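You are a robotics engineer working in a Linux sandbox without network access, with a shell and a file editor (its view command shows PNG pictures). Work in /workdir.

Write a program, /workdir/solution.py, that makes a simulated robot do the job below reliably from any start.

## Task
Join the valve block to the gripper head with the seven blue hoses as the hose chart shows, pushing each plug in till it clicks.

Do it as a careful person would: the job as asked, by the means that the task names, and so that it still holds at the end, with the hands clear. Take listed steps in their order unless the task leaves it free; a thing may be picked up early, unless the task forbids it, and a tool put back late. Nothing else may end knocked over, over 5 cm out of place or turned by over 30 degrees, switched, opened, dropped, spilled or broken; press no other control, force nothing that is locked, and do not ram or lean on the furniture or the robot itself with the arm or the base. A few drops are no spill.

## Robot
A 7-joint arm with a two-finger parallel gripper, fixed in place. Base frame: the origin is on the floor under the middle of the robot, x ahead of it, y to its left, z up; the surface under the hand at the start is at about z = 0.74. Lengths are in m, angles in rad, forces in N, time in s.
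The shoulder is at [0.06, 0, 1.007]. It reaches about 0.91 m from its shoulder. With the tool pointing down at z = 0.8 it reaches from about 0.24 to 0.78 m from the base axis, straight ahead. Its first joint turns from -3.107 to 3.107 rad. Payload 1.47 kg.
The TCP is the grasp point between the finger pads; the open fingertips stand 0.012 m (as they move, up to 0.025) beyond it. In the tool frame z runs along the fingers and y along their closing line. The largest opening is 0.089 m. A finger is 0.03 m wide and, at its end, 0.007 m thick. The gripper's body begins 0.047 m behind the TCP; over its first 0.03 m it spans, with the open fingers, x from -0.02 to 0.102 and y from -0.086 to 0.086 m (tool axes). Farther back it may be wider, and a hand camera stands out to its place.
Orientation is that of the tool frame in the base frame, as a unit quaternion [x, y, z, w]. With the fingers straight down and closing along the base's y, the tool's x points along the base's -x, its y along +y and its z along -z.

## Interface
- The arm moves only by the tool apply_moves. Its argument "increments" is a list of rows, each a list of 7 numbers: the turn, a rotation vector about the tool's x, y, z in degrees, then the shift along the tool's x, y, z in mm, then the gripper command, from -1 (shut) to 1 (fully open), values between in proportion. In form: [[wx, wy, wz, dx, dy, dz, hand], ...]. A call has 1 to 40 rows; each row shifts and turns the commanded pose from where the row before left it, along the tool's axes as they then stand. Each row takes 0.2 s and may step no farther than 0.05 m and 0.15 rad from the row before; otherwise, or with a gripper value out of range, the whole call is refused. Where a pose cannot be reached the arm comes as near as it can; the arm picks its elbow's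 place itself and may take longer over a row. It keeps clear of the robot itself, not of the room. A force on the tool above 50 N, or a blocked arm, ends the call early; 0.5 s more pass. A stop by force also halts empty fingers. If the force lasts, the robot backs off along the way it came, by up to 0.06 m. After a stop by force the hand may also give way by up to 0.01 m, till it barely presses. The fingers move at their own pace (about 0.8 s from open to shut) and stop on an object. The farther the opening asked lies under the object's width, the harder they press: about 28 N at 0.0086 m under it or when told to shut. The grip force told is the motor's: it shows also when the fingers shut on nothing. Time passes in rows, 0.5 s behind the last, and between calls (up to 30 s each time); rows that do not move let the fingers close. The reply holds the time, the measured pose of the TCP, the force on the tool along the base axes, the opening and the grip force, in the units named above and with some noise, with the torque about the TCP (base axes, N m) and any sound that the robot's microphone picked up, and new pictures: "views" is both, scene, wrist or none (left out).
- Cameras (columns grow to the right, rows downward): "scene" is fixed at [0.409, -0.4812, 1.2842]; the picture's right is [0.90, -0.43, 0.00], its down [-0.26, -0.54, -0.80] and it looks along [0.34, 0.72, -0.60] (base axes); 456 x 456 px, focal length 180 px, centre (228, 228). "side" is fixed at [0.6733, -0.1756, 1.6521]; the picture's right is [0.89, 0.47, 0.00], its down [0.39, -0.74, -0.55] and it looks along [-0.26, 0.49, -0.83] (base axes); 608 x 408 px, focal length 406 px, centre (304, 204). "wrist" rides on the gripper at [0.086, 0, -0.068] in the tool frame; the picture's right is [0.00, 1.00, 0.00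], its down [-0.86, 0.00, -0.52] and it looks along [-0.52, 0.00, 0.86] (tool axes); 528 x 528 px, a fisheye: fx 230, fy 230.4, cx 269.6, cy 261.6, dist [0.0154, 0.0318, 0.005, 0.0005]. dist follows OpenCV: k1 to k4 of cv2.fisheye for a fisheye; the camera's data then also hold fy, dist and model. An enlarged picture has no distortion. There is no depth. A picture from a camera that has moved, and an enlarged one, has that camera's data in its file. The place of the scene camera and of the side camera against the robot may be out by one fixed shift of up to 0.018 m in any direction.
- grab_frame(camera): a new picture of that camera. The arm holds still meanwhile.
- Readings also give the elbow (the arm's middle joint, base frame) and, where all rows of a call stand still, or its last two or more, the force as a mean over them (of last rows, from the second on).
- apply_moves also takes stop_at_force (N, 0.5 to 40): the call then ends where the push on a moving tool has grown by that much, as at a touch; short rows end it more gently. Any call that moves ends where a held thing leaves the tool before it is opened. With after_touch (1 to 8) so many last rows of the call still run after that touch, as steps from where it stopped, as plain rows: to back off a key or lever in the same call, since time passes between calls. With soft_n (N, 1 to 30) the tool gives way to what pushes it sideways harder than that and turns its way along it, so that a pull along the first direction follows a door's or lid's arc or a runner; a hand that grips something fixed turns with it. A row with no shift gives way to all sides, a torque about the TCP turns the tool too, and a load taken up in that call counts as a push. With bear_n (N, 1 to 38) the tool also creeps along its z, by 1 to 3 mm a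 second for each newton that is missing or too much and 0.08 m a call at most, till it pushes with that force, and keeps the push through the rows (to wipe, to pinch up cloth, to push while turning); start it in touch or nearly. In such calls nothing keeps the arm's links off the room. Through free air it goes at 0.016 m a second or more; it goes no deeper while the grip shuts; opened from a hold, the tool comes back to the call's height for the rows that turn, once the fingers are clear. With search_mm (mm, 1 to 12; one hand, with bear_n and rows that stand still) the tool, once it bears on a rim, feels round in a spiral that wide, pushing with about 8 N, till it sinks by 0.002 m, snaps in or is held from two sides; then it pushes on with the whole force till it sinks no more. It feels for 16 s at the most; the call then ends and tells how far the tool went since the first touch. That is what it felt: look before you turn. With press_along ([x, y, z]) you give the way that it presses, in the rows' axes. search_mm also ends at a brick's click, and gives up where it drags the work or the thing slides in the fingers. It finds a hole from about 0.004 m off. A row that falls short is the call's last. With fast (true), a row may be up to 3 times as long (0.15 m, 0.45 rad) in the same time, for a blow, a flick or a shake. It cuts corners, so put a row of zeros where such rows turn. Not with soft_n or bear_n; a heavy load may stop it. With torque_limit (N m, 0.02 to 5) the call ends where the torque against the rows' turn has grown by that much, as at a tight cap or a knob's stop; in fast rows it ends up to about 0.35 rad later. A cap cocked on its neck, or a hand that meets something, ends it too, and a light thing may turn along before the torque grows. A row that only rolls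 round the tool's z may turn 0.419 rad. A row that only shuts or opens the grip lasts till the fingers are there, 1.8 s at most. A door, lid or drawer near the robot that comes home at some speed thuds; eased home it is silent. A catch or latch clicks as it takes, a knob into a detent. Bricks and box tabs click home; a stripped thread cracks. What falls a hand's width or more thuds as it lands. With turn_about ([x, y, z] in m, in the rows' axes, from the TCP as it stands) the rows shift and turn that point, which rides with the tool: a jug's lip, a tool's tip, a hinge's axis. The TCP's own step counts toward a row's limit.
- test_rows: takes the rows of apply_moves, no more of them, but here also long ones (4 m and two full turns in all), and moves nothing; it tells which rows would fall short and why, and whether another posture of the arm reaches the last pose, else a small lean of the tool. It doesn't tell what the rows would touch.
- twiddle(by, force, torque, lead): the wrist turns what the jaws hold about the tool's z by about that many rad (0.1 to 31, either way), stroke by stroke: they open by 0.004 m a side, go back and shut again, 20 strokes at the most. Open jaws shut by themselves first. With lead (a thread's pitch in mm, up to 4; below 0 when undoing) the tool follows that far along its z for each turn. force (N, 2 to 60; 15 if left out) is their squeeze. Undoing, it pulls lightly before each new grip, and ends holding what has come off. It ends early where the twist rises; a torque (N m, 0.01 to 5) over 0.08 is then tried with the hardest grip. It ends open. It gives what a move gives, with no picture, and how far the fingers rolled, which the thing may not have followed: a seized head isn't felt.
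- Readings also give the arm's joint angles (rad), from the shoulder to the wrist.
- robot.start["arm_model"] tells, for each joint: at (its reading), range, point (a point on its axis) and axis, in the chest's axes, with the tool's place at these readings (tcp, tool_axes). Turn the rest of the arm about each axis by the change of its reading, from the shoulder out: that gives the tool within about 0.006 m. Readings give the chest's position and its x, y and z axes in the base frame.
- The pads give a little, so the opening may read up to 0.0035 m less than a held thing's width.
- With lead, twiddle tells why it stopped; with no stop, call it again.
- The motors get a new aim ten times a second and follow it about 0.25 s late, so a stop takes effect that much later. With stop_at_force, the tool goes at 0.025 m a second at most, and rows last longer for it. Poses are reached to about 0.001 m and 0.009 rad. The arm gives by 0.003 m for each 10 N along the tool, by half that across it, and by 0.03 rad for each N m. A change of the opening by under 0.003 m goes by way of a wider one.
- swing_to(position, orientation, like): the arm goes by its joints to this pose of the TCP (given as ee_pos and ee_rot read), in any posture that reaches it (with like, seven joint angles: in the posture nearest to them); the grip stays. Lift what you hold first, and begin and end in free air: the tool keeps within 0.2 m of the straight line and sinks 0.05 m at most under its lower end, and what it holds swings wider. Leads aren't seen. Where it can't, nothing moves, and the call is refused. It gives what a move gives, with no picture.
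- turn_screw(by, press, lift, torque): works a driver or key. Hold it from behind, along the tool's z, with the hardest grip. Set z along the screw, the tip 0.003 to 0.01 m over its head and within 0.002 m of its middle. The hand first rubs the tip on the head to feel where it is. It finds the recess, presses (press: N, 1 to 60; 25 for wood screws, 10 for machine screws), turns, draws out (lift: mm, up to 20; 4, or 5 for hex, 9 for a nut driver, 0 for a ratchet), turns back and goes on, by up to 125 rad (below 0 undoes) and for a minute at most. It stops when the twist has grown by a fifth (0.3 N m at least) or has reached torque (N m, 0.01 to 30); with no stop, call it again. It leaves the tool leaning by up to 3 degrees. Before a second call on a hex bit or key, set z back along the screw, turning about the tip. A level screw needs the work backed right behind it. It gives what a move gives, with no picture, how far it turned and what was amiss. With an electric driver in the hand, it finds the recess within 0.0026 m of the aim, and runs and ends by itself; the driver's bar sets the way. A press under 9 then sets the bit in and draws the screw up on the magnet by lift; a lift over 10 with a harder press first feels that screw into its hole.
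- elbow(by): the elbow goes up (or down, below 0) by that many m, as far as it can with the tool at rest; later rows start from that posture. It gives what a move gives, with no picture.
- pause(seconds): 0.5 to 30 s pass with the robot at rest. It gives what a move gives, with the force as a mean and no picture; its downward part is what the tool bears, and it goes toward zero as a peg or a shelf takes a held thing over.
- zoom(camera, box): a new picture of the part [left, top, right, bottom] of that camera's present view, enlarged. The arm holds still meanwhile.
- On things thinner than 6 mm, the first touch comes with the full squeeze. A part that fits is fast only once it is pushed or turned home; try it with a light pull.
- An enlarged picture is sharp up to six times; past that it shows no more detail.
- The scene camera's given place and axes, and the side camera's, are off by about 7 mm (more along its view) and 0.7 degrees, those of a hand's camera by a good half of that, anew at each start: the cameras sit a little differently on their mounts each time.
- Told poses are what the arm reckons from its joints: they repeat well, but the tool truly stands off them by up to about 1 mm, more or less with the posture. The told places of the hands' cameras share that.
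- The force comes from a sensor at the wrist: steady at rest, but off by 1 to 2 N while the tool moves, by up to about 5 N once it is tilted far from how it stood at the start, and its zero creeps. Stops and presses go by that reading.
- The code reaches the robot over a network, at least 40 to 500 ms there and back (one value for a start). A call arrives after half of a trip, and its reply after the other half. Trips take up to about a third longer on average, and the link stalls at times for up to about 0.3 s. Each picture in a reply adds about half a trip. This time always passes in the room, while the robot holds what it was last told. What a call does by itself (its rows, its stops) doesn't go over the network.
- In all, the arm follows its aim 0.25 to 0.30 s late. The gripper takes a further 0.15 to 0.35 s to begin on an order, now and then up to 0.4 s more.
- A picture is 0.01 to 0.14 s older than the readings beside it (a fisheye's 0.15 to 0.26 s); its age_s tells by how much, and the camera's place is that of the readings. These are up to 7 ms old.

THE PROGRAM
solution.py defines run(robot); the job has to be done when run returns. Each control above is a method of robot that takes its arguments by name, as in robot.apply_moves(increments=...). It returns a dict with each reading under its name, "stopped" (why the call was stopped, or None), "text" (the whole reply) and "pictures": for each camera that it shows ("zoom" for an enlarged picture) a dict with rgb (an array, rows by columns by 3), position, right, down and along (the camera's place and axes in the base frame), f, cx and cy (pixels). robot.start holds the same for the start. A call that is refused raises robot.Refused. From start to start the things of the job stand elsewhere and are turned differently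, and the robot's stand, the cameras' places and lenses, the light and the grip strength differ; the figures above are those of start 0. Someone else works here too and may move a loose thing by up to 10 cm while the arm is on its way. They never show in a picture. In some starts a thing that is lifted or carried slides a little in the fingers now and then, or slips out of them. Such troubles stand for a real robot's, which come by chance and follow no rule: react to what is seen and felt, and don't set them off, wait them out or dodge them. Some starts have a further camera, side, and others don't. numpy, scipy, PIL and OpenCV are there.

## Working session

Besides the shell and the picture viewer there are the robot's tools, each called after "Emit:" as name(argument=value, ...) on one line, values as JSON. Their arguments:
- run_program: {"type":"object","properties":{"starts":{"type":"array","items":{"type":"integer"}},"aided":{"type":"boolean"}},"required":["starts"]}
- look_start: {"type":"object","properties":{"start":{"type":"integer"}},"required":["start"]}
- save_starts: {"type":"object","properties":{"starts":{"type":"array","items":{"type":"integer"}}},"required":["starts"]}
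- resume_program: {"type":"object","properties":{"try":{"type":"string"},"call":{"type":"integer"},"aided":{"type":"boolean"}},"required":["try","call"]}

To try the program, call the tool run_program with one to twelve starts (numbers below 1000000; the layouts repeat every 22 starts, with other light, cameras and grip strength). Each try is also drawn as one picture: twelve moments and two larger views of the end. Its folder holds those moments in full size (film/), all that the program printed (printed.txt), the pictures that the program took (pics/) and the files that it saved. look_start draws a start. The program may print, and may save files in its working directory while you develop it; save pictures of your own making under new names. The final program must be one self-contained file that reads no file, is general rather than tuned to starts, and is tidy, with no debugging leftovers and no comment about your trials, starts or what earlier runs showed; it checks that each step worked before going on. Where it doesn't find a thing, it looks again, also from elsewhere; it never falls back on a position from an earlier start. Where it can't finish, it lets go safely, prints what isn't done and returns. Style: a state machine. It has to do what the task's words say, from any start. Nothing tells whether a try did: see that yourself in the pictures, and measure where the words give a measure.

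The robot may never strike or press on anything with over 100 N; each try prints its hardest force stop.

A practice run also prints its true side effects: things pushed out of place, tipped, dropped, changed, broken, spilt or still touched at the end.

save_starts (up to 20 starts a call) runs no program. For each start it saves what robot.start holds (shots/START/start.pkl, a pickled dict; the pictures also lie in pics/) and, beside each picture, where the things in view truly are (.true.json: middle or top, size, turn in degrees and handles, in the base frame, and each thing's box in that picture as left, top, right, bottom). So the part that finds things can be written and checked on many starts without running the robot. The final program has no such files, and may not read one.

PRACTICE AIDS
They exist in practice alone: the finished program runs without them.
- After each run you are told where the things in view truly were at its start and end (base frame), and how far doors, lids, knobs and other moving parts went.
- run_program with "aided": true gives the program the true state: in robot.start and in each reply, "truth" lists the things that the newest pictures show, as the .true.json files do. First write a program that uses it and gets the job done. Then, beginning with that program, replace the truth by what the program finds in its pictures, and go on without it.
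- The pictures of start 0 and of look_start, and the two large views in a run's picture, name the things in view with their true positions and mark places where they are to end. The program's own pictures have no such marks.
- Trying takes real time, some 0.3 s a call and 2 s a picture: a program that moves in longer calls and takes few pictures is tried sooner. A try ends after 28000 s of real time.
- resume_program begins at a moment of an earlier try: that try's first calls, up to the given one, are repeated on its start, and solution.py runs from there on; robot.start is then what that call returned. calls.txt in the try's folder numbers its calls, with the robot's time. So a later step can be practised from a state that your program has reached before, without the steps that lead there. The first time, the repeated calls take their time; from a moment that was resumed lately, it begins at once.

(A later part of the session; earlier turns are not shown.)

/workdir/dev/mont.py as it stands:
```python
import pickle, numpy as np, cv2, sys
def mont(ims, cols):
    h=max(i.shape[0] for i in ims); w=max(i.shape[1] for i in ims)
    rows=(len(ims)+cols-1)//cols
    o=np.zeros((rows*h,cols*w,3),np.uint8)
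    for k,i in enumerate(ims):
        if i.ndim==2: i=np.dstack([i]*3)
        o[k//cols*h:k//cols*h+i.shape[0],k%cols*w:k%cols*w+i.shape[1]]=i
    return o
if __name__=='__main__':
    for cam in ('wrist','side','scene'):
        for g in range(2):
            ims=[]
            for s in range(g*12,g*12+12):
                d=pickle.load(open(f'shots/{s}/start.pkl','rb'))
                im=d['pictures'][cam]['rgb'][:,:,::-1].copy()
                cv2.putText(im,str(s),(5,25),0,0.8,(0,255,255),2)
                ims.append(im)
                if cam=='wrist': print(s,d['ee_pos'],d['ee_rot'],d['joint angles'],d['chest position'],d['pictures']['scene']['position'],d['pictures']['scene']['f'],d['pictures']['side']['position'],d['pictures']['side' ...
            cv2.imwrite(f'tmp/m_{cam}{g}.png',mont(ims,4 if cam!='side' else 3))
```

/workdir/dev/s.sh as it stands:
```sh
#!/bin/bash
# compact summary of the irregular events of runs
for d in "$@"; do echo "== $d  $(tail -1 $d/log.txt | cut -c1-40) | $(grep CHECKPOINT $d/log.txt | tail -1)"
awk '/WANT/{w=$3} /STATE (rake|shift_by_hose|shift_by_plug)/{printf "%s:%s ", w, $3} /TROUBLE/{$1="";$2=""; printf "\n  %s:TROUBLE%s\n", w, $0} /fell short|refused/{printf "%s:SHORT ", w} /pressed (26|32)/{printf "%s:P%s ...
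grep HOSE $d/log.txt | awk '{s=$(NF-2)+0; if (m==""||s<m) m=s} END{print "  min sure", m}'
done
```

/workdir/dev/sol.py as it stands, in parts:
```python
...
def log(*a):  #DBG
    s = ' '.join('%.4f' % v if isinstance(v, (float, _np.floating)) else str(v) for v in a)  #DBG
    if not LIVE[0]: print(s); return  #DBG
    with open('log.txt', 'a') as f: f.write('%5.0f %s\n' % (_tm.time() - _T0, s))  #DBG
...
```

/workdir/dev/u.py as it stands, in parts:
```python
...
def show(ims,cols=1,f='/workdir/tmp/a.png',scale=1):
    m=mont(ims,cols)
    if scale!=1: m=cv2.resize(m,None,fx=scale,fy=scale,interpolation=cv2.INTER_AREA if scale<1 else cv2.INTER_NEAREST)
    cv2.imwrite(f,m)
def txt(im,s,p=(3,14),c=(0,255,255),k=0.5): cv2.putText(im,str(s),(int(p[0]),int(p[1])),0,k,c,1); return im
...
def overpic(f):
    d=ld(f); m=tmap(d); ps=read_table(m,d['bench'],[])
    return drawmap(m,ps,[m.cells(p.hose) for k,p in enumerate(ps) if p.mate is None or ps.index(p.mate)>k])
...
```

Emit:
run_program(starts=[7,12,21,3,19,20,4,0])

```text
start 7: the program ran to its end; ended at 491 s after 411 calls; force stops 0; side effects: none; picture: runs/013_start7/film.png
truly, at the start (base frame, m): blue air hose middle [0.32, -0.145, 0.743]; hose plug middle [0.318, 0.128, 0.747], turned 0.0 degrees; hose plug middle [0.321, -0.419, 0.747], turned -180.0 degrees; blue air hose middle [0.303, -0.045, 0.743]; hose plug middle [0.301, 0.228, 0.747], turned 0.0 degrees; hose plug middle [0.303, -0.319, 0.747], turned -180.0 degrees; blue air hose middle [0.395, -0.18, 0.743]; hose plug middle [0.413, 0.093, 0.747], turned -8.0 degrees; hose plug middle [0.391, -0.453, 0.747], turned 180.0 degrees; blue air hose middle [0.376, -0.103, 0.743]; hose plug middle [0.393, 0.17, 0.747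], turned -4.0 degrees; hose plug middle [0.356, -0.375, 0.747], turned 176.0 degrees; blue air hose middle [0.564, -0.263, 0.743]; hose plug middle [0.568, 0.011, 0.747], turned -3.0 degrees; hose plug middle [0.58, -0.535, 0.747], turned -175.0 degrees; blue air hose middle [0.494, -0.056, 0.744]
truly, at the end (base frame, m): blue air hose middle [0.385, -0.066, 0.75]; hose plug middle [0.568, 0.085, 0.788], turned -90.0 degrees; hose plug middle [0.316, -0.312, 0.747], turned 176.0 degrees; blue air hose middle [0.382, -0.09, 0.752]; hose plug middle [0.568, 0.045, 0.788], turned -90.0 degrees; hose plug middle [0.3, -0.336, 0.747], turned 169.0 degrees; blue air hose middle [0.418, -0.209, 0.752]; hose plug middle [0.568, -0.035, 0.788], turned -90.0 degrees; hose plug middle [0.391, -0.469, 0.747], turned -176.0 degrees; blue air hose middle [0.384, -0.188, 0.752]; hose plug middle [0.568, -0.075, 0.788], turned -90.0 degrees; hose plug middle [0.357, -0.429, 0.747], turned -171.0 degrees; blue air hose middle [0.502, -0.201, 0.752]; hose plug middle [0.568, 0.005, 0.788], turned 88.0 degrees; hose plug middle [0.549, -0.465, 0.747], turned 13.0 degrees; blue air hose middle [0.461, -0.066, 0.751]
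Chart: 1-C, 2-A, 3-B, 4-F, 5-D, 6-G, 7-E
Not done: no try helped any more
Ports without a plug: 1, A, B, C, D, E, F, G

start 12: the program ran to its end; ended at 768 s after 674 calls; force stops 0; side effects: none; picture: runs/013_start12/film.png
truly, at the start (base frame, m): blue air hose middle [0.281, 0.244, 0.743]; hose plug middle [0.094, 0.444, 0.747], turned 43.0 degrees; hose plug middle [0.466, 0.042, 0.747], turned -137.0 degrees; blue air hose middle [0.228, 0.356, 0.743]; hose plug middle [0.037, 0.552, 0.747], turned 44.0 degrees; hose plug middle [0.418, 0.159, 0.747], turned -136.0 degrees; blue air hose middle [0.363, 0.267, 0.743]; hose plug middle [0.158, 0.448, 0.747], turned 48.0 degrees; hose plug middle [0.566, 0.084, 0.747], turned -132.0 degrees; blue air hose middle [0.272, 0.411, 0.743]; hose plug middle [0.09, 0.615, 0.747], turned 42.0 degrees; hose plug middle [0.453, 0.205, 0.747], turned -138.0 degrees; blue air hose middle [0.467, 0.368, 0.743]; hose plug middle [0.293, 0.578, 0.747], turned 46.0 degrees; hose plug middle [0.648, 0.164, 0.747], turned -140.0 degrees; blue air hose middle [0.371, 0.465, 0.744]
truly, at the end (base frame, m): blue air hose middle [0.388, 0.306, 0.76]; hose plug middle [0.384, 0.49, 0.788], turned -45.0 degrees; hose plug middle [0.568, 0.306, 0.788], turned -46.0 degrees; blue air hose middle [0.386, 0.364, 0.774]; hose plug middle [0.299, 0.575, 0.788], turned -45.0 degrees; hose plug middle [0.596, 0.278, 0.788], turned -45.0 degrees; blue air hose middle [0.415, 0.313, 0.763]; hose plug middle [0.356, 0.518, 0.788], turned -45.0 degrees; hose plug middle [0.625, 0.25, 0.788], turned -45.0 degrees; blue air hose middle [0.287, 0.415, 0.761]; hose plug middle [0.271, 0.603, 0.788], turned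 -45.0 degrees; hose plug middle [0.483, 0.391, 0.788], turned -45.0 degrees; blue air hose middle [0.369, 0.36, 0.759]; hose plug middle [0.328, 0.547, 0.788], turned -45.0 degrees; hose plug middle [0.54, 0.335, 0.788], turned -45.0 degrees; blue air hose middle [0.262, 0.44, 0.759]
Chart: 1-C, 2-A, 3-B, 4-F, 5-D, 6-G, 7-E
Trying anew: the fingers met something
Trying anew: the fingers did not get round the plug
All seven hoses are joined as the chart shows; every plug held a light pull.

start 21: the program ran to its end; ended at 1037 s after 659 calls; force stops 0; side effects: none; picture: runs/013_start21/film.png
truly, at the start (base frame, m): blue air hose middle [0.465, 0.098, 0.743]; hose plug middle [0.663, 0.287, 0.747], turned -46.0 degrees; hose plug middle [0.266, -0.09, 0.747], turned 134.0 degrees; blue air hose middle [0.466, 0.04, 0.743]; hose plug middle [0.667, 0.225, 0.747], turned -48.0 degrees; hose plug middle [0.263, -0.144, 0.747], turned 132.0 degrees; blue air hose middle [0.438, -0.035, 0.743]; hose plug middle [0.632, 0.157, 0.747], turned -45.0 degrees; hose plug middle [0.243, -0.227, 0.747], turned 135.0 degrees; blue air hose middle [0.629, 0.027, 0.744]; hose plug middle [0.853, 0.181, 0.747], turned -54.0 degrees; hose plug middle [0.398, -0.119, 0.747], turned 123.0 degrees; blue air hose middle [0.6, -0.018, 0.743]; hose plug middle [0.754, 0.208, 0.747], turned -36.0 degrees; hose plug middle [0.448, -0.245, 0.747], turned 147.0 degrees; blue air hose middle [0.556, -0.165, 0.743]
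truly, at the end (base frame, m): blue air hose middle [0.485, -0.085, 0.765]; hose plug middle [0.688, -0.045, 0.788], turned -135.0 degrees; hose plug middle [0.476, -0.256, 0.788], turned -135.0 degrees; blue air hose middle [0.458, -0.128, 0.769]; hose plug middle [0.66, -0.073, 0.788], turned -135.0 degrees; hose plug middle [0.392, -0.342, 0.788], turned -135.0 degrees; blue air hose middle [0.435, -0.124, 0.763]; hose plug middle [0.631, -0.101, 0.788], turned -134.0 degrees; hose plug middle [0.448, -0.285, 0.788], turned -135.0 degrees; blue air hose middle [0.59, -0.019, 0.773]; hose plug middle [0.801, 0.069, 0.788], turned -135.0 degrees; hose plug middle [0.505, -0.228, 0.788], turned -135.0 degrees; blue air hose middle [0.514, -0.099, 0.771]; hose plug middle [0.717, -0.016, 0.788], turned -135.0 degrees; hose plug middle [0.42, -0.313, 0.788], turned -135.0 degrees; blue air hose middle [0.547, -0.022, 0.759]
Chart: 1-C, 2-A, 3-B, 4-F, 5-D, 6-G, 7-E
All seven hoses are joined as the chart shows; every plug held a light pull.

start 3: the program ran to its end; ended at 946 s after 675 calls; force stops 0; side effects: none; picture: runs/013_start3/film.png
truly, at the start (base frame, m): blue air hose middle [0.322, -0.124, 0.743]; hose plug middle [0.325, 0.149, 0.747], turned -1.0 degrees; hose plug middle [0.318, -0.398, 0.747], turned 179.0 degrees; blue air hose middle [0.344, 0.006, 0.743]; hose plug middle [0.344, 0.28, 0.747], turned 0.0 degrees; hose plug middle [0.344, -0.267, 0.747], turned 180.0 degrees; blue air hose middle [0.383, -0.06, 0.743]; hose plug middle [0.394, 0.213, 0.747], turned -3.0 degrees; hose plug middle [0.369, -0.333, 0.747], turned 177.0 degrees; blue air hose middle [0.358, 0.029, 0.745]; hose plug middle [0.302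, 0.296, 0.747], turned 12.0 degrees; hose plug middle [0.403, -0.24, 0.747], turned -171.0 degrees; blue air hose middle [0.518, 0.081, 0.743]; hose plug middle [0.448, 0.343, 0.747], turned 15.0 degrees; hose plug middle [0.565, -0.185, 0.747], turned -163.0 degrees; blue air hose middle [0.484, 0.072, 0.744]
truly, at the end (base frame, m): blue air hose middle [0.464, -0.119, 0.766]; hose plug middle [0.568, 0.065, 0.788], turned -90.0 degrees; hose plug middle [0.568, -0.315, 0.788], turned -90.0 degrees; blue air hose middle [0.448, -0.053, 0.761]; hose plug middle [0.568, 0.105, 0.788], turned -90.0 degrees; hose plug middle [0.568, -0.195, 0.788], turned -90.0 degrees; blue air hose middle [0.481, -0.116, 0.763]; hose plug middle [0.568, 0.025, 0.788], turned -90.0 degrees; hose plug middle [0.568, -0.235, 0.788], turned -90.0 degrees; blue air hose middle [0.479, -0.069, 0.768]; hose plug middle [0.568, 0.145, 0.788], turned -90.0 degrees; hose plug middle [0.568, -0.275, 0.788], turned -90.0 degrees; blue air hose middle [0.482, 0.06, 0.768]; hose plug middle [0.568, 0.265, 0.788], turned -90.0 degrees; hose plug middle [0.568, -0.155, 0.788], turned -91.0 degrees; blue air hose middle [0.449, 0.066, 0.759]
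Chart: 1-C, 2-A, 3-B, 4-F, 5-D, 6-G, 7-E
Trying anew: the fingers met something
Trying anew: the hose is not between the fingers
All seven hoses are joined as the chart shows; every plug held a light pull.

start 19: the program ran to its end; ended at 380 s after 383 calls; force stops 0; side effects: air hose a on the floor; picture: runs/013_start19/film.png
truly, at the start (base frame, m): blue air hose middle [0.31, 0.223, 0.743]; hose plug middle [0.114, 0.414, 0.747], turned 45.0 degrees; hose plug middle [0.504, 0.03, 0.747], turned -135.0 degrees; blue air hose middle [0.204, 0.302, 0.743]; hose plug middle [0.015, 0.5, 0.747], turned 44.0 degrees; hose plug middle [0.392, 0.104, 0.747], turned -136.0 degrees; blue air hose middle [0.425, 0.219, 0.744]; hose plug middle [0.22, 0.39, 0.747], turned 35.0 degrees; hose plug middle [0.663, 0.088, 0.747], turned -123.0 degrees; blue air hose middle [0.31, 0.441, 0.746]; hose plug middle [0.156, 0.639, 0.747], turned 47.0 degrees; hose plug middle [0.272, 0.226, 0.75], turned 123.0 degrees; blue air hose middle [0.348, 0.202, 0.734]; hose plug middle [0.184, 0.219, 0.619], turned -156.0 degrees; hose plug middle [0.535, 0.051, 0.747], turned -146.0 degrees; blue air hose middle [0.31, 0.408, 0.743]
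truly, at the end (base frame, m): blue air hose middle [0.336, 0.295, 0.753]; hose plug middle [0.363, 0.511, 0.788], turned -45.0 degrees; hose plug middle [0.471, 0.074, 0.747], turned -143.0 degrees; blue air hose middle [0.289, 0.321, 0.755]; hose plug middle [0.307, 0.568, 0.788], turned 135.0 degrees; hose plug middle [0.388, 0.073, 0.747], turned 31.0 degrees; blue air hose middle [0.334, 0.302, 0.756]; hose plug middle [0.42, 0.455, 0.788], turned -45.0 degrees; hose plug middle [0.476, 0.122, 0.747], turned -126.0 degrees; blue air hose middle [0.259, 0.3, 0.721]; hose plug middle [0.391, 0.483, 0.788], turned -45.0 degrees; hose plug middle [0.226, 0.187, 0.536], turned -178.0 degrees; blue air hose middle [0.39, 0.014, 0.013]; hose plug middle [0.338, 0.071, 0.007], turned 121.0 degrees; hose plug middle [0.195, -0.051, 0.056], turned 94.0 degrees; blue air hose middle [0.236, 0.485, 0.768]
Chart: 1-C, 2-A, 3-B, 4-F, 5-D, 6-G, 7-E
Not done: no try helped any more
Ports without a plug: A, B, C, D, E, F, G

start 20: the program ran to its end; ended at 465 s after 368 calls; force stops 0; side effects: air hose a on the floor; air hose b on the floor; picture: runs/013_start20/film.png
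truly, at the start (base frame, m): blue air hose middle [0.289, -0.299, 0.743]; hose plug middle [0.451, -0.085, 0.747], turned -54.0 degrees; hose plug middle [0.122, -0.515, 0.747], turned 141.0 degrees; blue air hose middle [0.395, -0.167, 0.745]; hose plug middle [0.59, 0.017, 0.747], turned -34.0 degrees; hose plug middle [0.2, -0.35, 0.747], turned 155.0 degrees; blue air hose middle [0.334, -0.361, 0.745]; hose plug middle [0.276, -0.168, 0.746], turned 70.0 degrees; hose plug middle [0.214, -0.588, 0.747], turned 149.0 degrees; blue air hose middle [0.481, -0.124, 0.744]; hose plug middle [0.63, 0.103, 0.747], turned -44.0 degrees; hose plug middle [0.328, -0.347, 0.747], turned 134.0 degrees; blue air hose middle [0.4, -0.245, 0.743]; hose plug middle [0.574, -0.033, 0.747], turned -37.0 degrees; hose plug middle [0.222, -0.452, 0.747], turned 140.0 degrees; blue air hose middle [0.533, -0.283, 0.743]
truly, at the end (base frame, m): blue air hose middle [0.316, -0.317, 0.754]; hose plug middle [0.561, -0.313, 0.788], turned -134.0 degrees; hose plug middle [0.059, -0.386, 0.747], turned 90.0 degrees; blue air hose middle [0.404, -0.236, 0.752]; hose plug middle [0.589, -0.285, 0.788], turned -135.0 degrees; hose plug middle [0.196, -0.358, 0.747], turned 108.0 degrees; blue air hose middle [0.111, -0.355, 0.003]; hose plug middle [0.005, -0.424, 0.007], turned 79.0 degrees; hose plug middle [-0.049, -0.233, 0.007], turned 59.0 degrees; blue air hose middle [0.485, -0.176, 0.752]; hose plug middle [0.702, -0.172, 0.788], turned -135.0 degrees; hose plug middle [0.315, -0.361, 0.747], turned 147.0 degrees; blue air hose middle [0.392, -0.269, 0.751]; hose plug middle [0.618, -0.257, 0.788], turned -135.0 degrees; hose plug middle [0.178, -0.423, 0.747], turned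 137.0 degrees; blue air hose middle [0.484, -0.255, 0.752]
Chart: 1-C, 2-A, 3-B, 4-F, 5-D, 6-G, 7-E
Not done: no try helped any more
Ports without a plug: 1, A, B, C, D, E, F, G

start 4: the program ran to its end; ended at 766 s after 465 calls; force stops 0; side effects: none; picture: runs/013_start4/film.png
truly, at the start (base frame, m): blue air hose middle [0.184, -0.429, 0.743]; hose plug middle [0.372, -0.231, 0.747], turned -44.0 degrees; hose plug middle [-0.007, -0.624, 0.747], turned 138.0 degrees; blue air hose middle [0.291, -0.352, 0.746]; hose plug middle [0.447, -0.136, 0.747], turned -44.0 degrees; hose plug middle [0.257, -0.599, 0.747], turned -152.0 degrees; blue air hose middle [0.225, -0.462, 0.743]; hose plug middle [0.416, -0.265, 0.747], turned -44.0 degrees; hose plug middle [0.034, -0.657, 0.747], turned 136.0 degrees; blue air hose middle [0.394, -0.41, 0.743]; hose plug middle [0.617, -0.254, 0.747], turned -47.0 degrees; hose plug middle [0.155, -0.538, 0.747], turned 107.0 degrees; blue air hose middle [0.24, -0.394, 0.743]; hose plug middle [0.421, -0.189, 0.747], turned -42.0 degrees; hose plug middle [0.057, -0.598, 0.747], turned 138.0 degrees; blue air hose middle [0.397, -0.433, 0.744]
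truly, at the end (base frame, m): blue air hose middle [0.279, -0.493, 0.763]; hose plug middle [0.476, -0.469, 0.788], turned -135.0 degrees; hose plug middle [0.264, -0.681, 0.788], turned -135.0 degrees; blue air hose middle [0.378, -0.441, 0.774]; hose plug middle [0.589, -0.356, 0.788], turned -135.0 degrees; hose plug middle [0.293, -0.653, 0.788], turned -135.0 degrees; blue air hose middle [0.23, -0.537, 0.76]; hose plug middle [0.42, -0.525, 0.788], turned -135.0 degrees; hose plug middle [0.236, -0.709, 0.788], turned -135.0 degrees; blue air hose middle [0.358, -0.438, 0.759]; hose plug middle [0.533, -0.412, 0.788], turned -135.0 degrees; hose plug middle [0.321, -0.625, 0.788], turned -135.0 degrees; blue air hose middle [0.244, -0.555, 0.768]; hose plug middle [0.448, -0.497, 0.788], turned -135.0 degrees; hose plug middle [0.179, -0.766, 0.788], turned -135.0 degrees; blue air hose middle [0.372, -0.404, 0.76]
Chart: 1-C, 2-A, 3-B, 4-F, 5-D, 6-G, 7-E
Trying anew: the fingers did not get round the plug
All seven hoses are joined as the chart shows; every plug held a light pull.

start 0: the program ran to its end; ended at 309 s after 304 calls; force stops 0; side effects: none; picture: runs/013_start0/film.png
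truly, at the start (base frame, m): blue air hose middle [0.395, 0.197, 0.743]; hose plug middle [0.2, 0.389, 0.747], turned 45.0 degrees; hose plug middle [0.589, 0.003, 0.747], turned -135.0 degrees; blue air hose middle [0.313, 0.329, 0.743]; hose plug middle [0.116, 0.519, 0.747], turned 46.0 degrees; hose plug middle [0.509, 0.138, 0.747], turned -134.0 degrees; blue air hose middle [0.46, 0.234, 0.743]; hose plug middle [0.272, 0.432, 0.747], turned 43.0 degrees; hose plug middle [0.648, 0.035, 0.747], turned -136.0 degrees; blue air hose middle [0.458, 0.441, 0.743]; hose plug middle [0.275, 0.643, 0.747], turned 37.0 degrees; hose plug middle [0.648, 0.244, 0.747], turned -136.0 degrees; blue air hose middle [0.506, 0.285, 0.743]; hose plug middle [0.312, 0.479, 0.747], turned 45.0 degrees; hose plug middle [0.698, 0.09, 0.747], turned -135.0 degrees; blue air hose middle [0.566, 0.351, 0.744]
truly, at the end (base frame, m): blue air hose middle [0.485, 0.185, 0.753]; hose plug middle [0.526, 0.42, 0.788], turned -45.0 degrees; hose plug middle [0.62, -0.022, 0.747], turned -124.0 degrees; blue air hose middle [0.379, 0.311, 0.752]; hose plug middle [0.441, 0.504, 0.788], turned -45.0 degrees; hose plug middle [0.521, 0.125, 0.747], turned -145.0 degrees; blue air hose middle [0.505, 0.22, 0.752]; hose plug middle [0.497, 0.448, 0.788], turned -45.0 degrees; hose plug middle [0.666, 0.017, 0.747], turned -138.0 degrees; blue air hose middle [0.476, 0.386, 0.754]; hose plug middle [0.413, 0.533, 0.788], turned -45.0 degrees; hose plug middle [0.664, 0.226, 0.747], turned -144.0 degrees; blue air hose middle [0.506, 0.285, 0.743]; hose plug middle [0.313, 0.479, 0.747], turned 45.0 degrees; hose plug middle [0.698, 0.091, 0.747], turned -135.0 degrees; blue air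 hose middle [0.551, 0.328, 0.744]
Chart: 1-C, 2-A, 3-B, 4-F, 5-D, 6-G, 7-E
Not done: no try helped any more
Ports without a plug: 1, 2, A, B, C, D, E, F, G
```

```bash
cd /workdir; dev/s.sh runs/013_*; grep -e WANT -e ' shift ' runs/013_start7/log.txt | tail -22 | cut -c1-170;  grep -e WANT -e ' shift ' runs/013_start0/log.txt | tail -6 | cut -c1-170
```

```text
== runs/013_start0    799 STATE look |   790 CHECKPOINT t 306.6000

  min sure 12.6
== runs/013_start12   1398 STATE finish |  1391 CHECKPOINT t 767.6000
6:rake 6:rake 6:rake 
  6:TROUBLE  the fingers met something
6:rake 2:rake A:rake A:plug A:plug A:plug A:plug B:plug 
  B:TROUBLE  the fingers did not get round the plug

  min sure 1.6
== runs/013_start19   1127 STATE look |  1119 CHECKPOINT t 378.4000
[1+14] [2+9] 5:rake [2+9] [3+8] [4+7] [5+6] [6+5] [7+5] [7+4] [7+5] [7+4] [7+5] [7+4] [7+4] [7+4] [7+5] [7+4] [7+5] [7+4] [7+5] [7+4] 
  min sure 0.1
== runs/013_start20    943 STATE look |   934 CHECKPOINT t 460.6000
[1+12] [2+11] [3+10] [4+9] 3:rake [4+9] [5+8] [6+7] 1:hose [6+6] [6+6] [6+6] [6+6] [6+6] [6+6] [6+6] [6+6] [6+6] [6+6] [6+6] [6+6] [6+6] 
  min sure 10.6
== runs/013_start21   1626 STATE finish |  1616 CHECKPOINT t 1031.4000
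5:rake 3:hose 2:hose 1:rake 1:hose A:plug B:hose B:rake F:hose 
  min sure 0.5
== runs/013_start3   1657 STATE finish |  1648 CHECKPOINT t 942.5000
6:rake 3:plug A:rake 
  A:TROUBLE  the fingers met something
A:rake A:hose A:hose C:hose D:hose D:hose D:hose 
  D:TROUBLE  the hose is not between the fingers
D:hose 
  min sure 1.6
== runs/013_start4   1219 STATE finish |  1210 CHECKPOINT t 760.5000
A:rake 
  D:TROUBLE  the fingers did not get round the plug

  min sure 8.6
== runs/013_start7   1040 STATE look |  1031 CHECKPOINT t 487.4000
7:rake 7:rake 2:rake 1:hose 
  min sure 3.6
  944 WANT 1 [-0.2021  0.055   0.007 ]
  944 shift [-0.2021  0.055   0.007 ] [('shift_by_plug', None), ('shift_by_hose', None), ('rake', None)]
  944 shift [-0.2021  0.055   0.007 ] [('shift_by_plug', None), ('shift_by_hose', None), ('rake', None)]
  956 WANT 1 [-0.2018  0.0555  0.007 ]
  956 shift [-0.2018  0.0555  0.007 ] [('shift_by_plug', None), ('shift_by_hose', None), ('rake', None)]
  968 WANT 1 [-0.2017  0.0555  0.007 ]
  968 shift [-0.2017  0.0555  0.007 ] [('shift_by_plug', None), ('shift_by_hose', None), ('rake', None)]
  981 WANT 1 [-0.202   0.0555  0.007 ]
  981 shift [-0.202   0.0555  0.007 ] [('shift_by_plug', None), ('shift_by_hose', None), ('rake', None)]
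  992 WANT 1 [-0.2018  0.0552  0.007 ]
  992 shift [-0.2018  0.0552  0.007 ] [('shift_by_plug', None), ('shift_by_hose', None), ('rake', None)]
  992 shift [-0.2018  0.0552  0.007 ] [('shift_by_plug', None), ('shift_by_hose', None), ('rake', None)]
 1004 WANT 1 [-0.2021  0.0555  0.007 ]
 1004 shift [-0.2021  0.0555  0.007 ] [('shift_by_plug', None), ('shift_by_hose', None), ('rake', None)]
 1016 WANT 1 [-0.2023  0.0554  0.007 ]
 1016 shift [-0.2023  0.0554  0.007 ] [('shift_by_plug', None), ('shift_by_hose', None), ('rake', None)]
 1017 shift [-0.2023  0.0554  0.007 ] [('shift_by_plug', None), ('shift_by_hose', None), ('rake', None)]
 1029 WANT 1 [-0.202   0.0555  0.007 ]
 1029 shift [-0.202   0.0555  0.007 ] [('shift_by_plug', None), ('shift_by_hose', None), ('rake', None)]
 1040 WANT 1 [-0.2018  0.0552  0.007 ]
 1040 shift [-0.2018  0.0552  0.007 ] [('shift_by_plug', None), ('shift_by_hose', None), ('rake', None)]
 1040 shift [-0.2018  0.0552  0.007 ] [('shift_by_plug', None), ('shift_by_hose', None), ('rake', None)]
  788 WANT 2 [-0.2425  0.1145  0.007 ]
  788 shift [-0.2425  0.1145  0.007 ] [('shift_by_plug', None), ('shift_by_hose', None), ('rake', None)]
  788 shift [-0.2351  0.0973  0.007 ] [('shift_by_plug', None), ('shift_by_hose', None), ('rake', None)]
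  799 WANT 2 [-0.243   0.1143  0.007 ]
  799 shift [-0.243   0.1143  0.007 ] [('shift_by_plug', None), ('shift_by_hose', None), ('rake', None)]
  799 shift [-0.2356  0.097   0.007 ] [('shift_by_plug', None), ('shift_by_hose', None), ('rake', None)]
```

```bash
cd /workdir/dev; cat > ov.py <<'E'
from u import *
# usage: ov.py cols scale run:idx ...   (idx = k-th overview of the run, negative from the end)
ims=[]
for a in sys.argv[3:]:
    r,k=a.split(':'); f=sorted(glob.glob('/workdir/runs/%s/d*_over.pkl'%r.replace('_','_start')))[int(k)]
    ims.append(txt(overpic(f),a+' '+f[-13:-9],(10,40),k=1.3))
show(ims,int(sys.argv[1]),scale=float(sys.argv[2]))
E
python3 ov.py 2 0.4 013_19:0 013_19:1 013_20:0 013_20:1 013_7:-1 013_0:-1 >/dev/null
```

```text
(no output)
```

View /workdir/tmp/a.png

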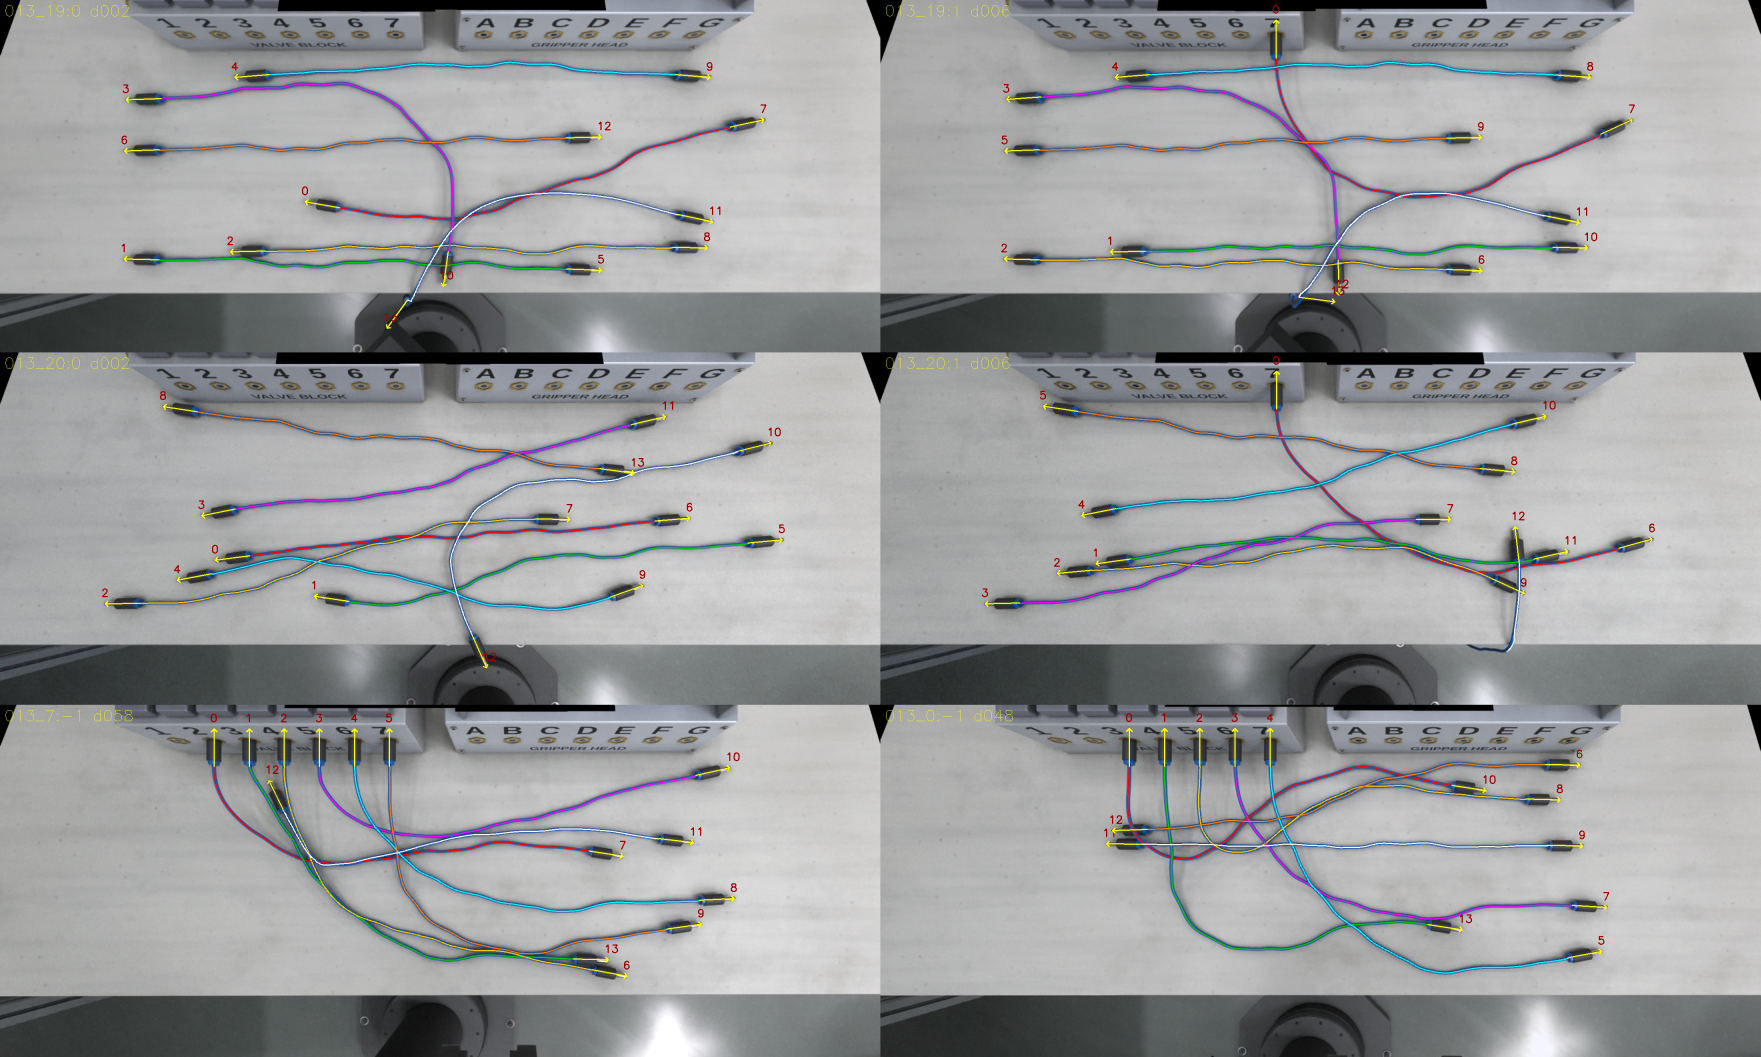

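```bash
cd /workdir; cat > dev/ev.sh <<'E'
#!/bin/bash
# events of one run, numbered by overview
awk '/DUMP.*over/{printf "\n#%d ", n++} /WANT|STATE (rake|shift)| lay down|TROUBLE| grip |hose offset/{$1=""; printf "%s;", $0}' runs/$(echo $1 | sed 's/_/_start/')/log.txt | sed -E 's/ 0\.007 ?\]/]/g; s/(\.[0-9]{3})[0-9]/\1/g; s/STATE //g; s/\[ /[/g' | sed -n "$(( ${2:-0} + 2 )),$(( ${3:-200} + 2 ))p"; echo
E
chmod +x dev/ev.sh; dev/ev.sh 013_12 11 22; dev/ev.sh 013_3 9 22;  dev/ev.sh 013_7 6 10; cd dev; python3 ov.py 3 0.29 013_12:13 013_12:14 013_12:15 013_12:16 013_12:17 013_12:18 013_3:11 013_3:12 013_3:13 013_3:17 013_3:18 013_3:19 013_7:7 013_7:8 013_7:9 >/dev/null
```

```text
#11  grip 0.040 0.026 [3.804 0. ] 0.001;
#12  WANT 3 [-0.347 0.129];
#13  grip 0.040 0.026 [3.760 0. ] 0.001;
#14  WANT 2 [-0.309 0.062]; rake;
#15  WANT 2 [-0.311 0.109];
#16  grip 0.040 0.026 [3.810 0. ] 0.001;
#17  WANT 1 [-0.352 0.062];
#18  grip 0.494 0.020 [3.729 7. ] 0.001;
#19  WANT A [0.204 0.023]; rake;
#20  WANT A [0.210 0.089]; shift_by_plug;
#21  grip 0.962 0.020 [-0.298 -13. ] 0.001; lay down [0.280 0.13] -97.444;
#22  WANT A [0.191 0.083]; shift_by_plug;

#9  WANT 3 [-0.203 0.089]; shift_by_plug;
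#10  grip 0.573 0.026 [-0.136 -7. ] 0.001; lay down [-0.203 0.16] 117.157;
#11  WANT 3 [-0.200 0.158];
#12  grip 0.040 0.026 [3.748 0. ] 0.001;
#13  WANT 2 [-0.366 0.068];
#14  grip 0.040 0.026 [3.686 0. ] 0.001;
#15  WANT 1 [-0.375 0.125];
#16  grip 0.040 0.026 [3.712 0. ] 0.001;
#17  WANT A [0.181 0.097]; rake; TROUBLE the fingers met something;
#18  WANT A [0.181 0.098]; rake;
#19  WANT A [0.182 0.098]; shift_by_hose; hose offset 0.003 0.331; lay down [0.213 0.13] -73.170;
#20  WANT A [0.181 0.098]; shift_by_hose; hose offset -0.001 0.463; lay down [0.053 0.08] -62.646;
#21  WANT A [0.181 0.097];
#22  grip 0.890 0.026 [15.935 -0. ] 0.001;

#6  WANT 5 [-0.137 0.085];
#7  grip 1.462 0.026 [3.901 0. ] 0.004;
#8  WANT 4 [-0.353 0.273];
#9  grip 0.040 0.026 [3.831 0. ] 0.001;
#10  WANT 3 [-0.253 0.256];
```

View /workdir/tmp/a.png

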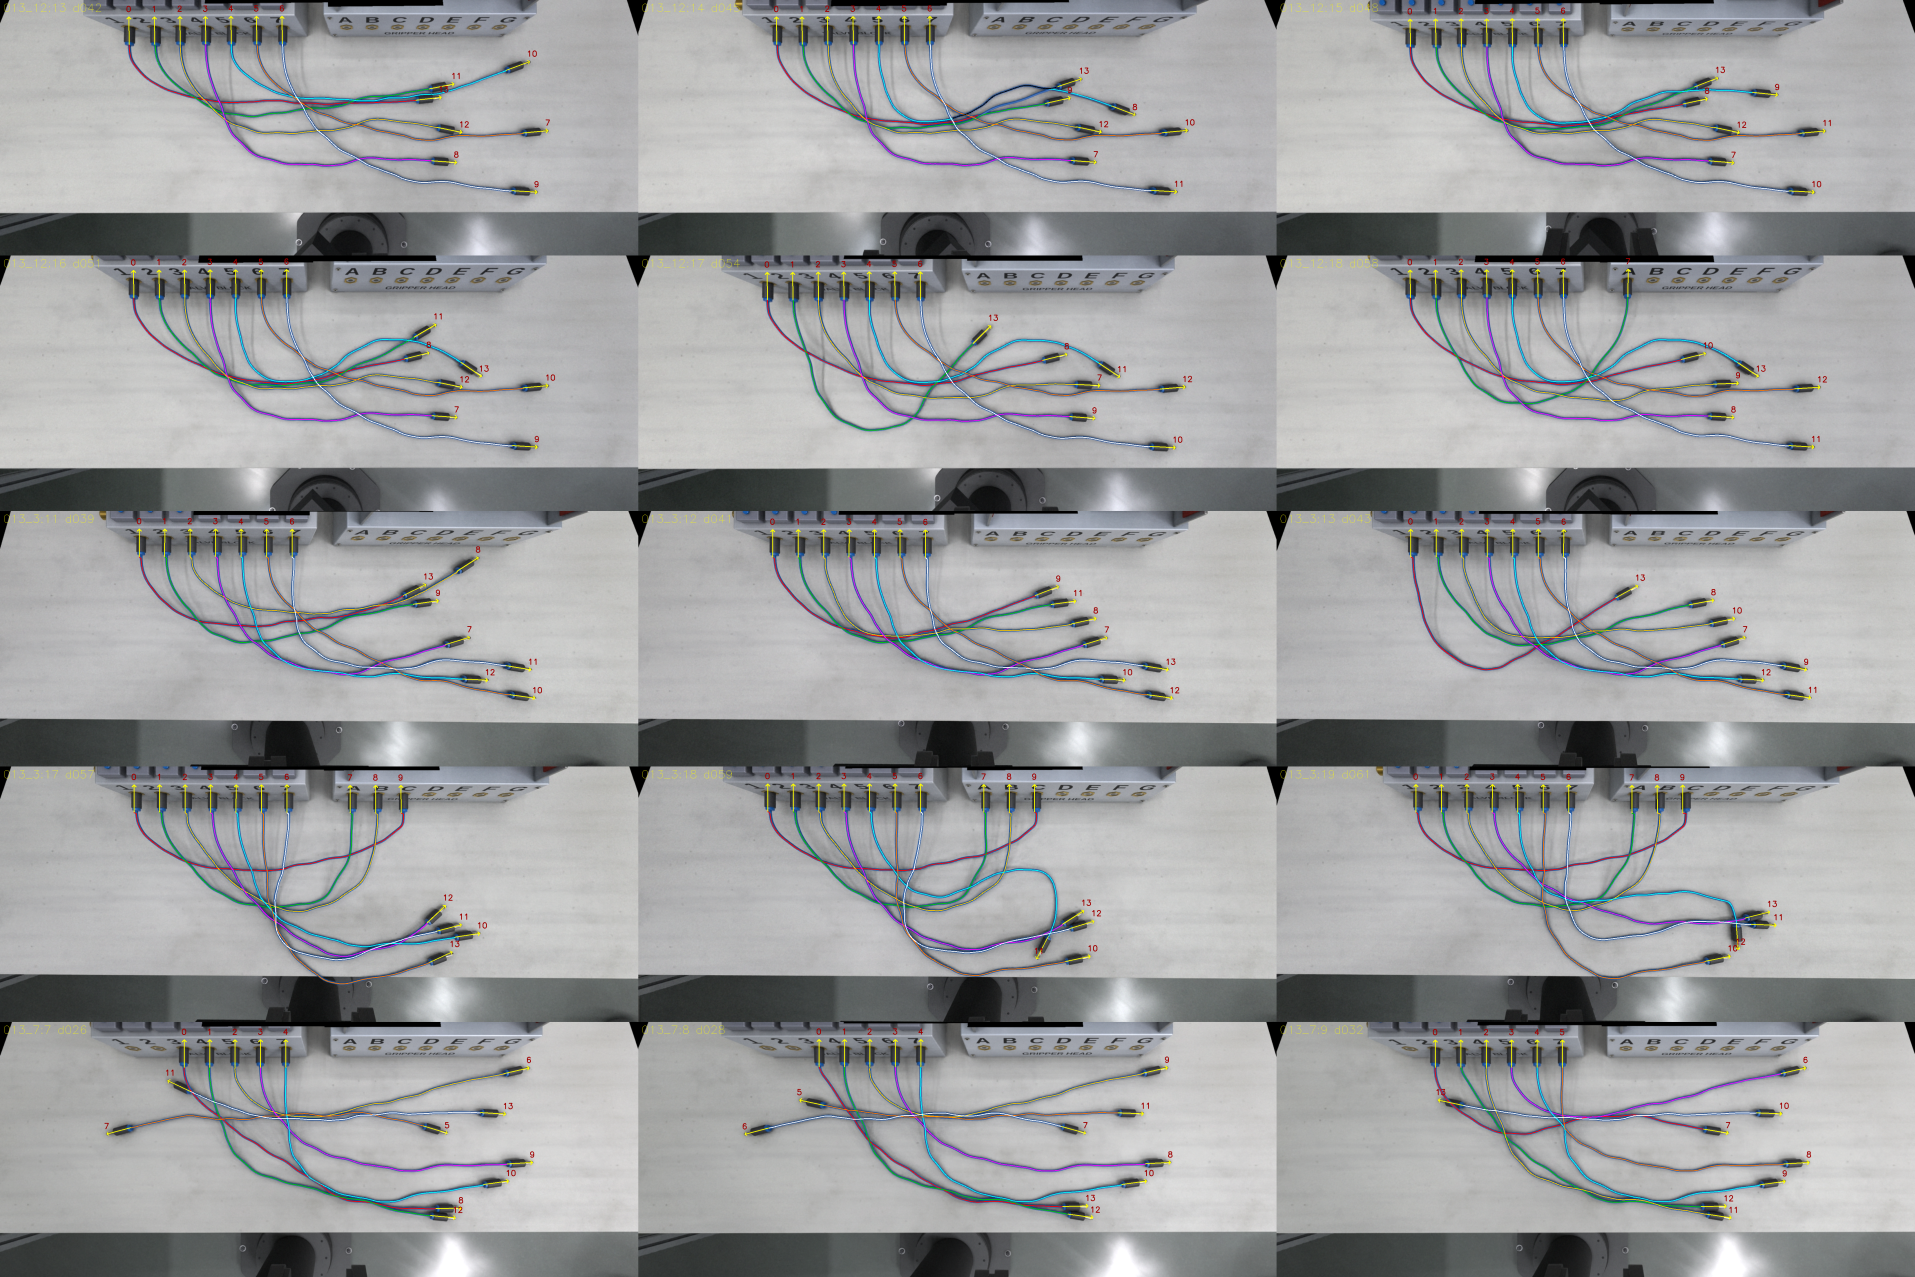

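```bash
cd /workdir; sed -i 's/DUMP\.\*over/DUMP.*_over/' dev/ev.sh; dev/ev.sh 013_19 0 3; dev/ev.sh 013_20 0 8; cd dev; python3 ov.py 3 0.29 013_19:1 013_19:2 013_19:9 013_20:2 013_20:7 013_20:8 >/dev/null; cp ../tmp/a.png ../tmp/b.png; python3 - <<'E'
from u import *
a=cv2.imread('/workdir/tmp/b.png')
fs=sorted(glob.glob('/workdir/runs/013_start20/film/*'))[:3]+sorted(glob.glob('/workdir/runs/013_start19/film/*'))[1:4]
ims=[txt(cv2.resize(cv2.imread(f),(630,630)),f[-22:]) for f in fs]; m=mont(ims,3); print(cv2.imread(fs[0]).shape)
m=cv2.resize(m,(a.shape[1]*3//4,m.shape[0]*a.shape[1]*3//4//m.shape[1])); m=np.pad(m,((0,0),(0,a.shape[1]-m.shape[1]),(0,0)))
cv2.imwrite('/workdir/tmp/a.png',np.vstack([a,m]))
E
```

```text
#0  WANT 7 [-0.145 0.195]; grip 0.040 0.026 [3.861 0. ] 0.001;
#1  WANT 6 [-0.367 0.063]; grip 0.040 0.026 [3.778 0. ] 0.001;
#2  WANT 5 [-0.238 0.253]; rake;
#3  WANT 5 [-0.238 0.253]; grip 0.040 0.026 [3.845 0. ] 0.001;

#0  WANT 7 [-0.134 0.247]; grip 0.040 0.026 [3.860 0. ] 0.001;
#1  WANT 6 [-0.304 0.214]; grip 0.040 0.026 [3.784 0. ] 0.001;
#2  WANT 5 [-0.246 0.197]; grip 0.040 0.026 [3.920 0. ] 0.001;
#3  WANT 4 [-0.274 0.140]; grip 0.040 0.026 [3.795 0. ] 0.001;
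#4  WANT 3 [-0.393 0.256]; rake;
#5  WANT 3 [-0.319 0.105]; grip 0.040 0.026 [3.797 0. ] 0.001;
#6  WANT 2 [-0.393 0.256]; grip 0.040 0.026 [3.796 0. ] 0.001;
#7  WANT 1 [0.249 0.185]; shift_by_hose; hose offset -0.007 0.187; lay down [0.429 0.08] -40.075;
#8 

(400, 640, 3)
```

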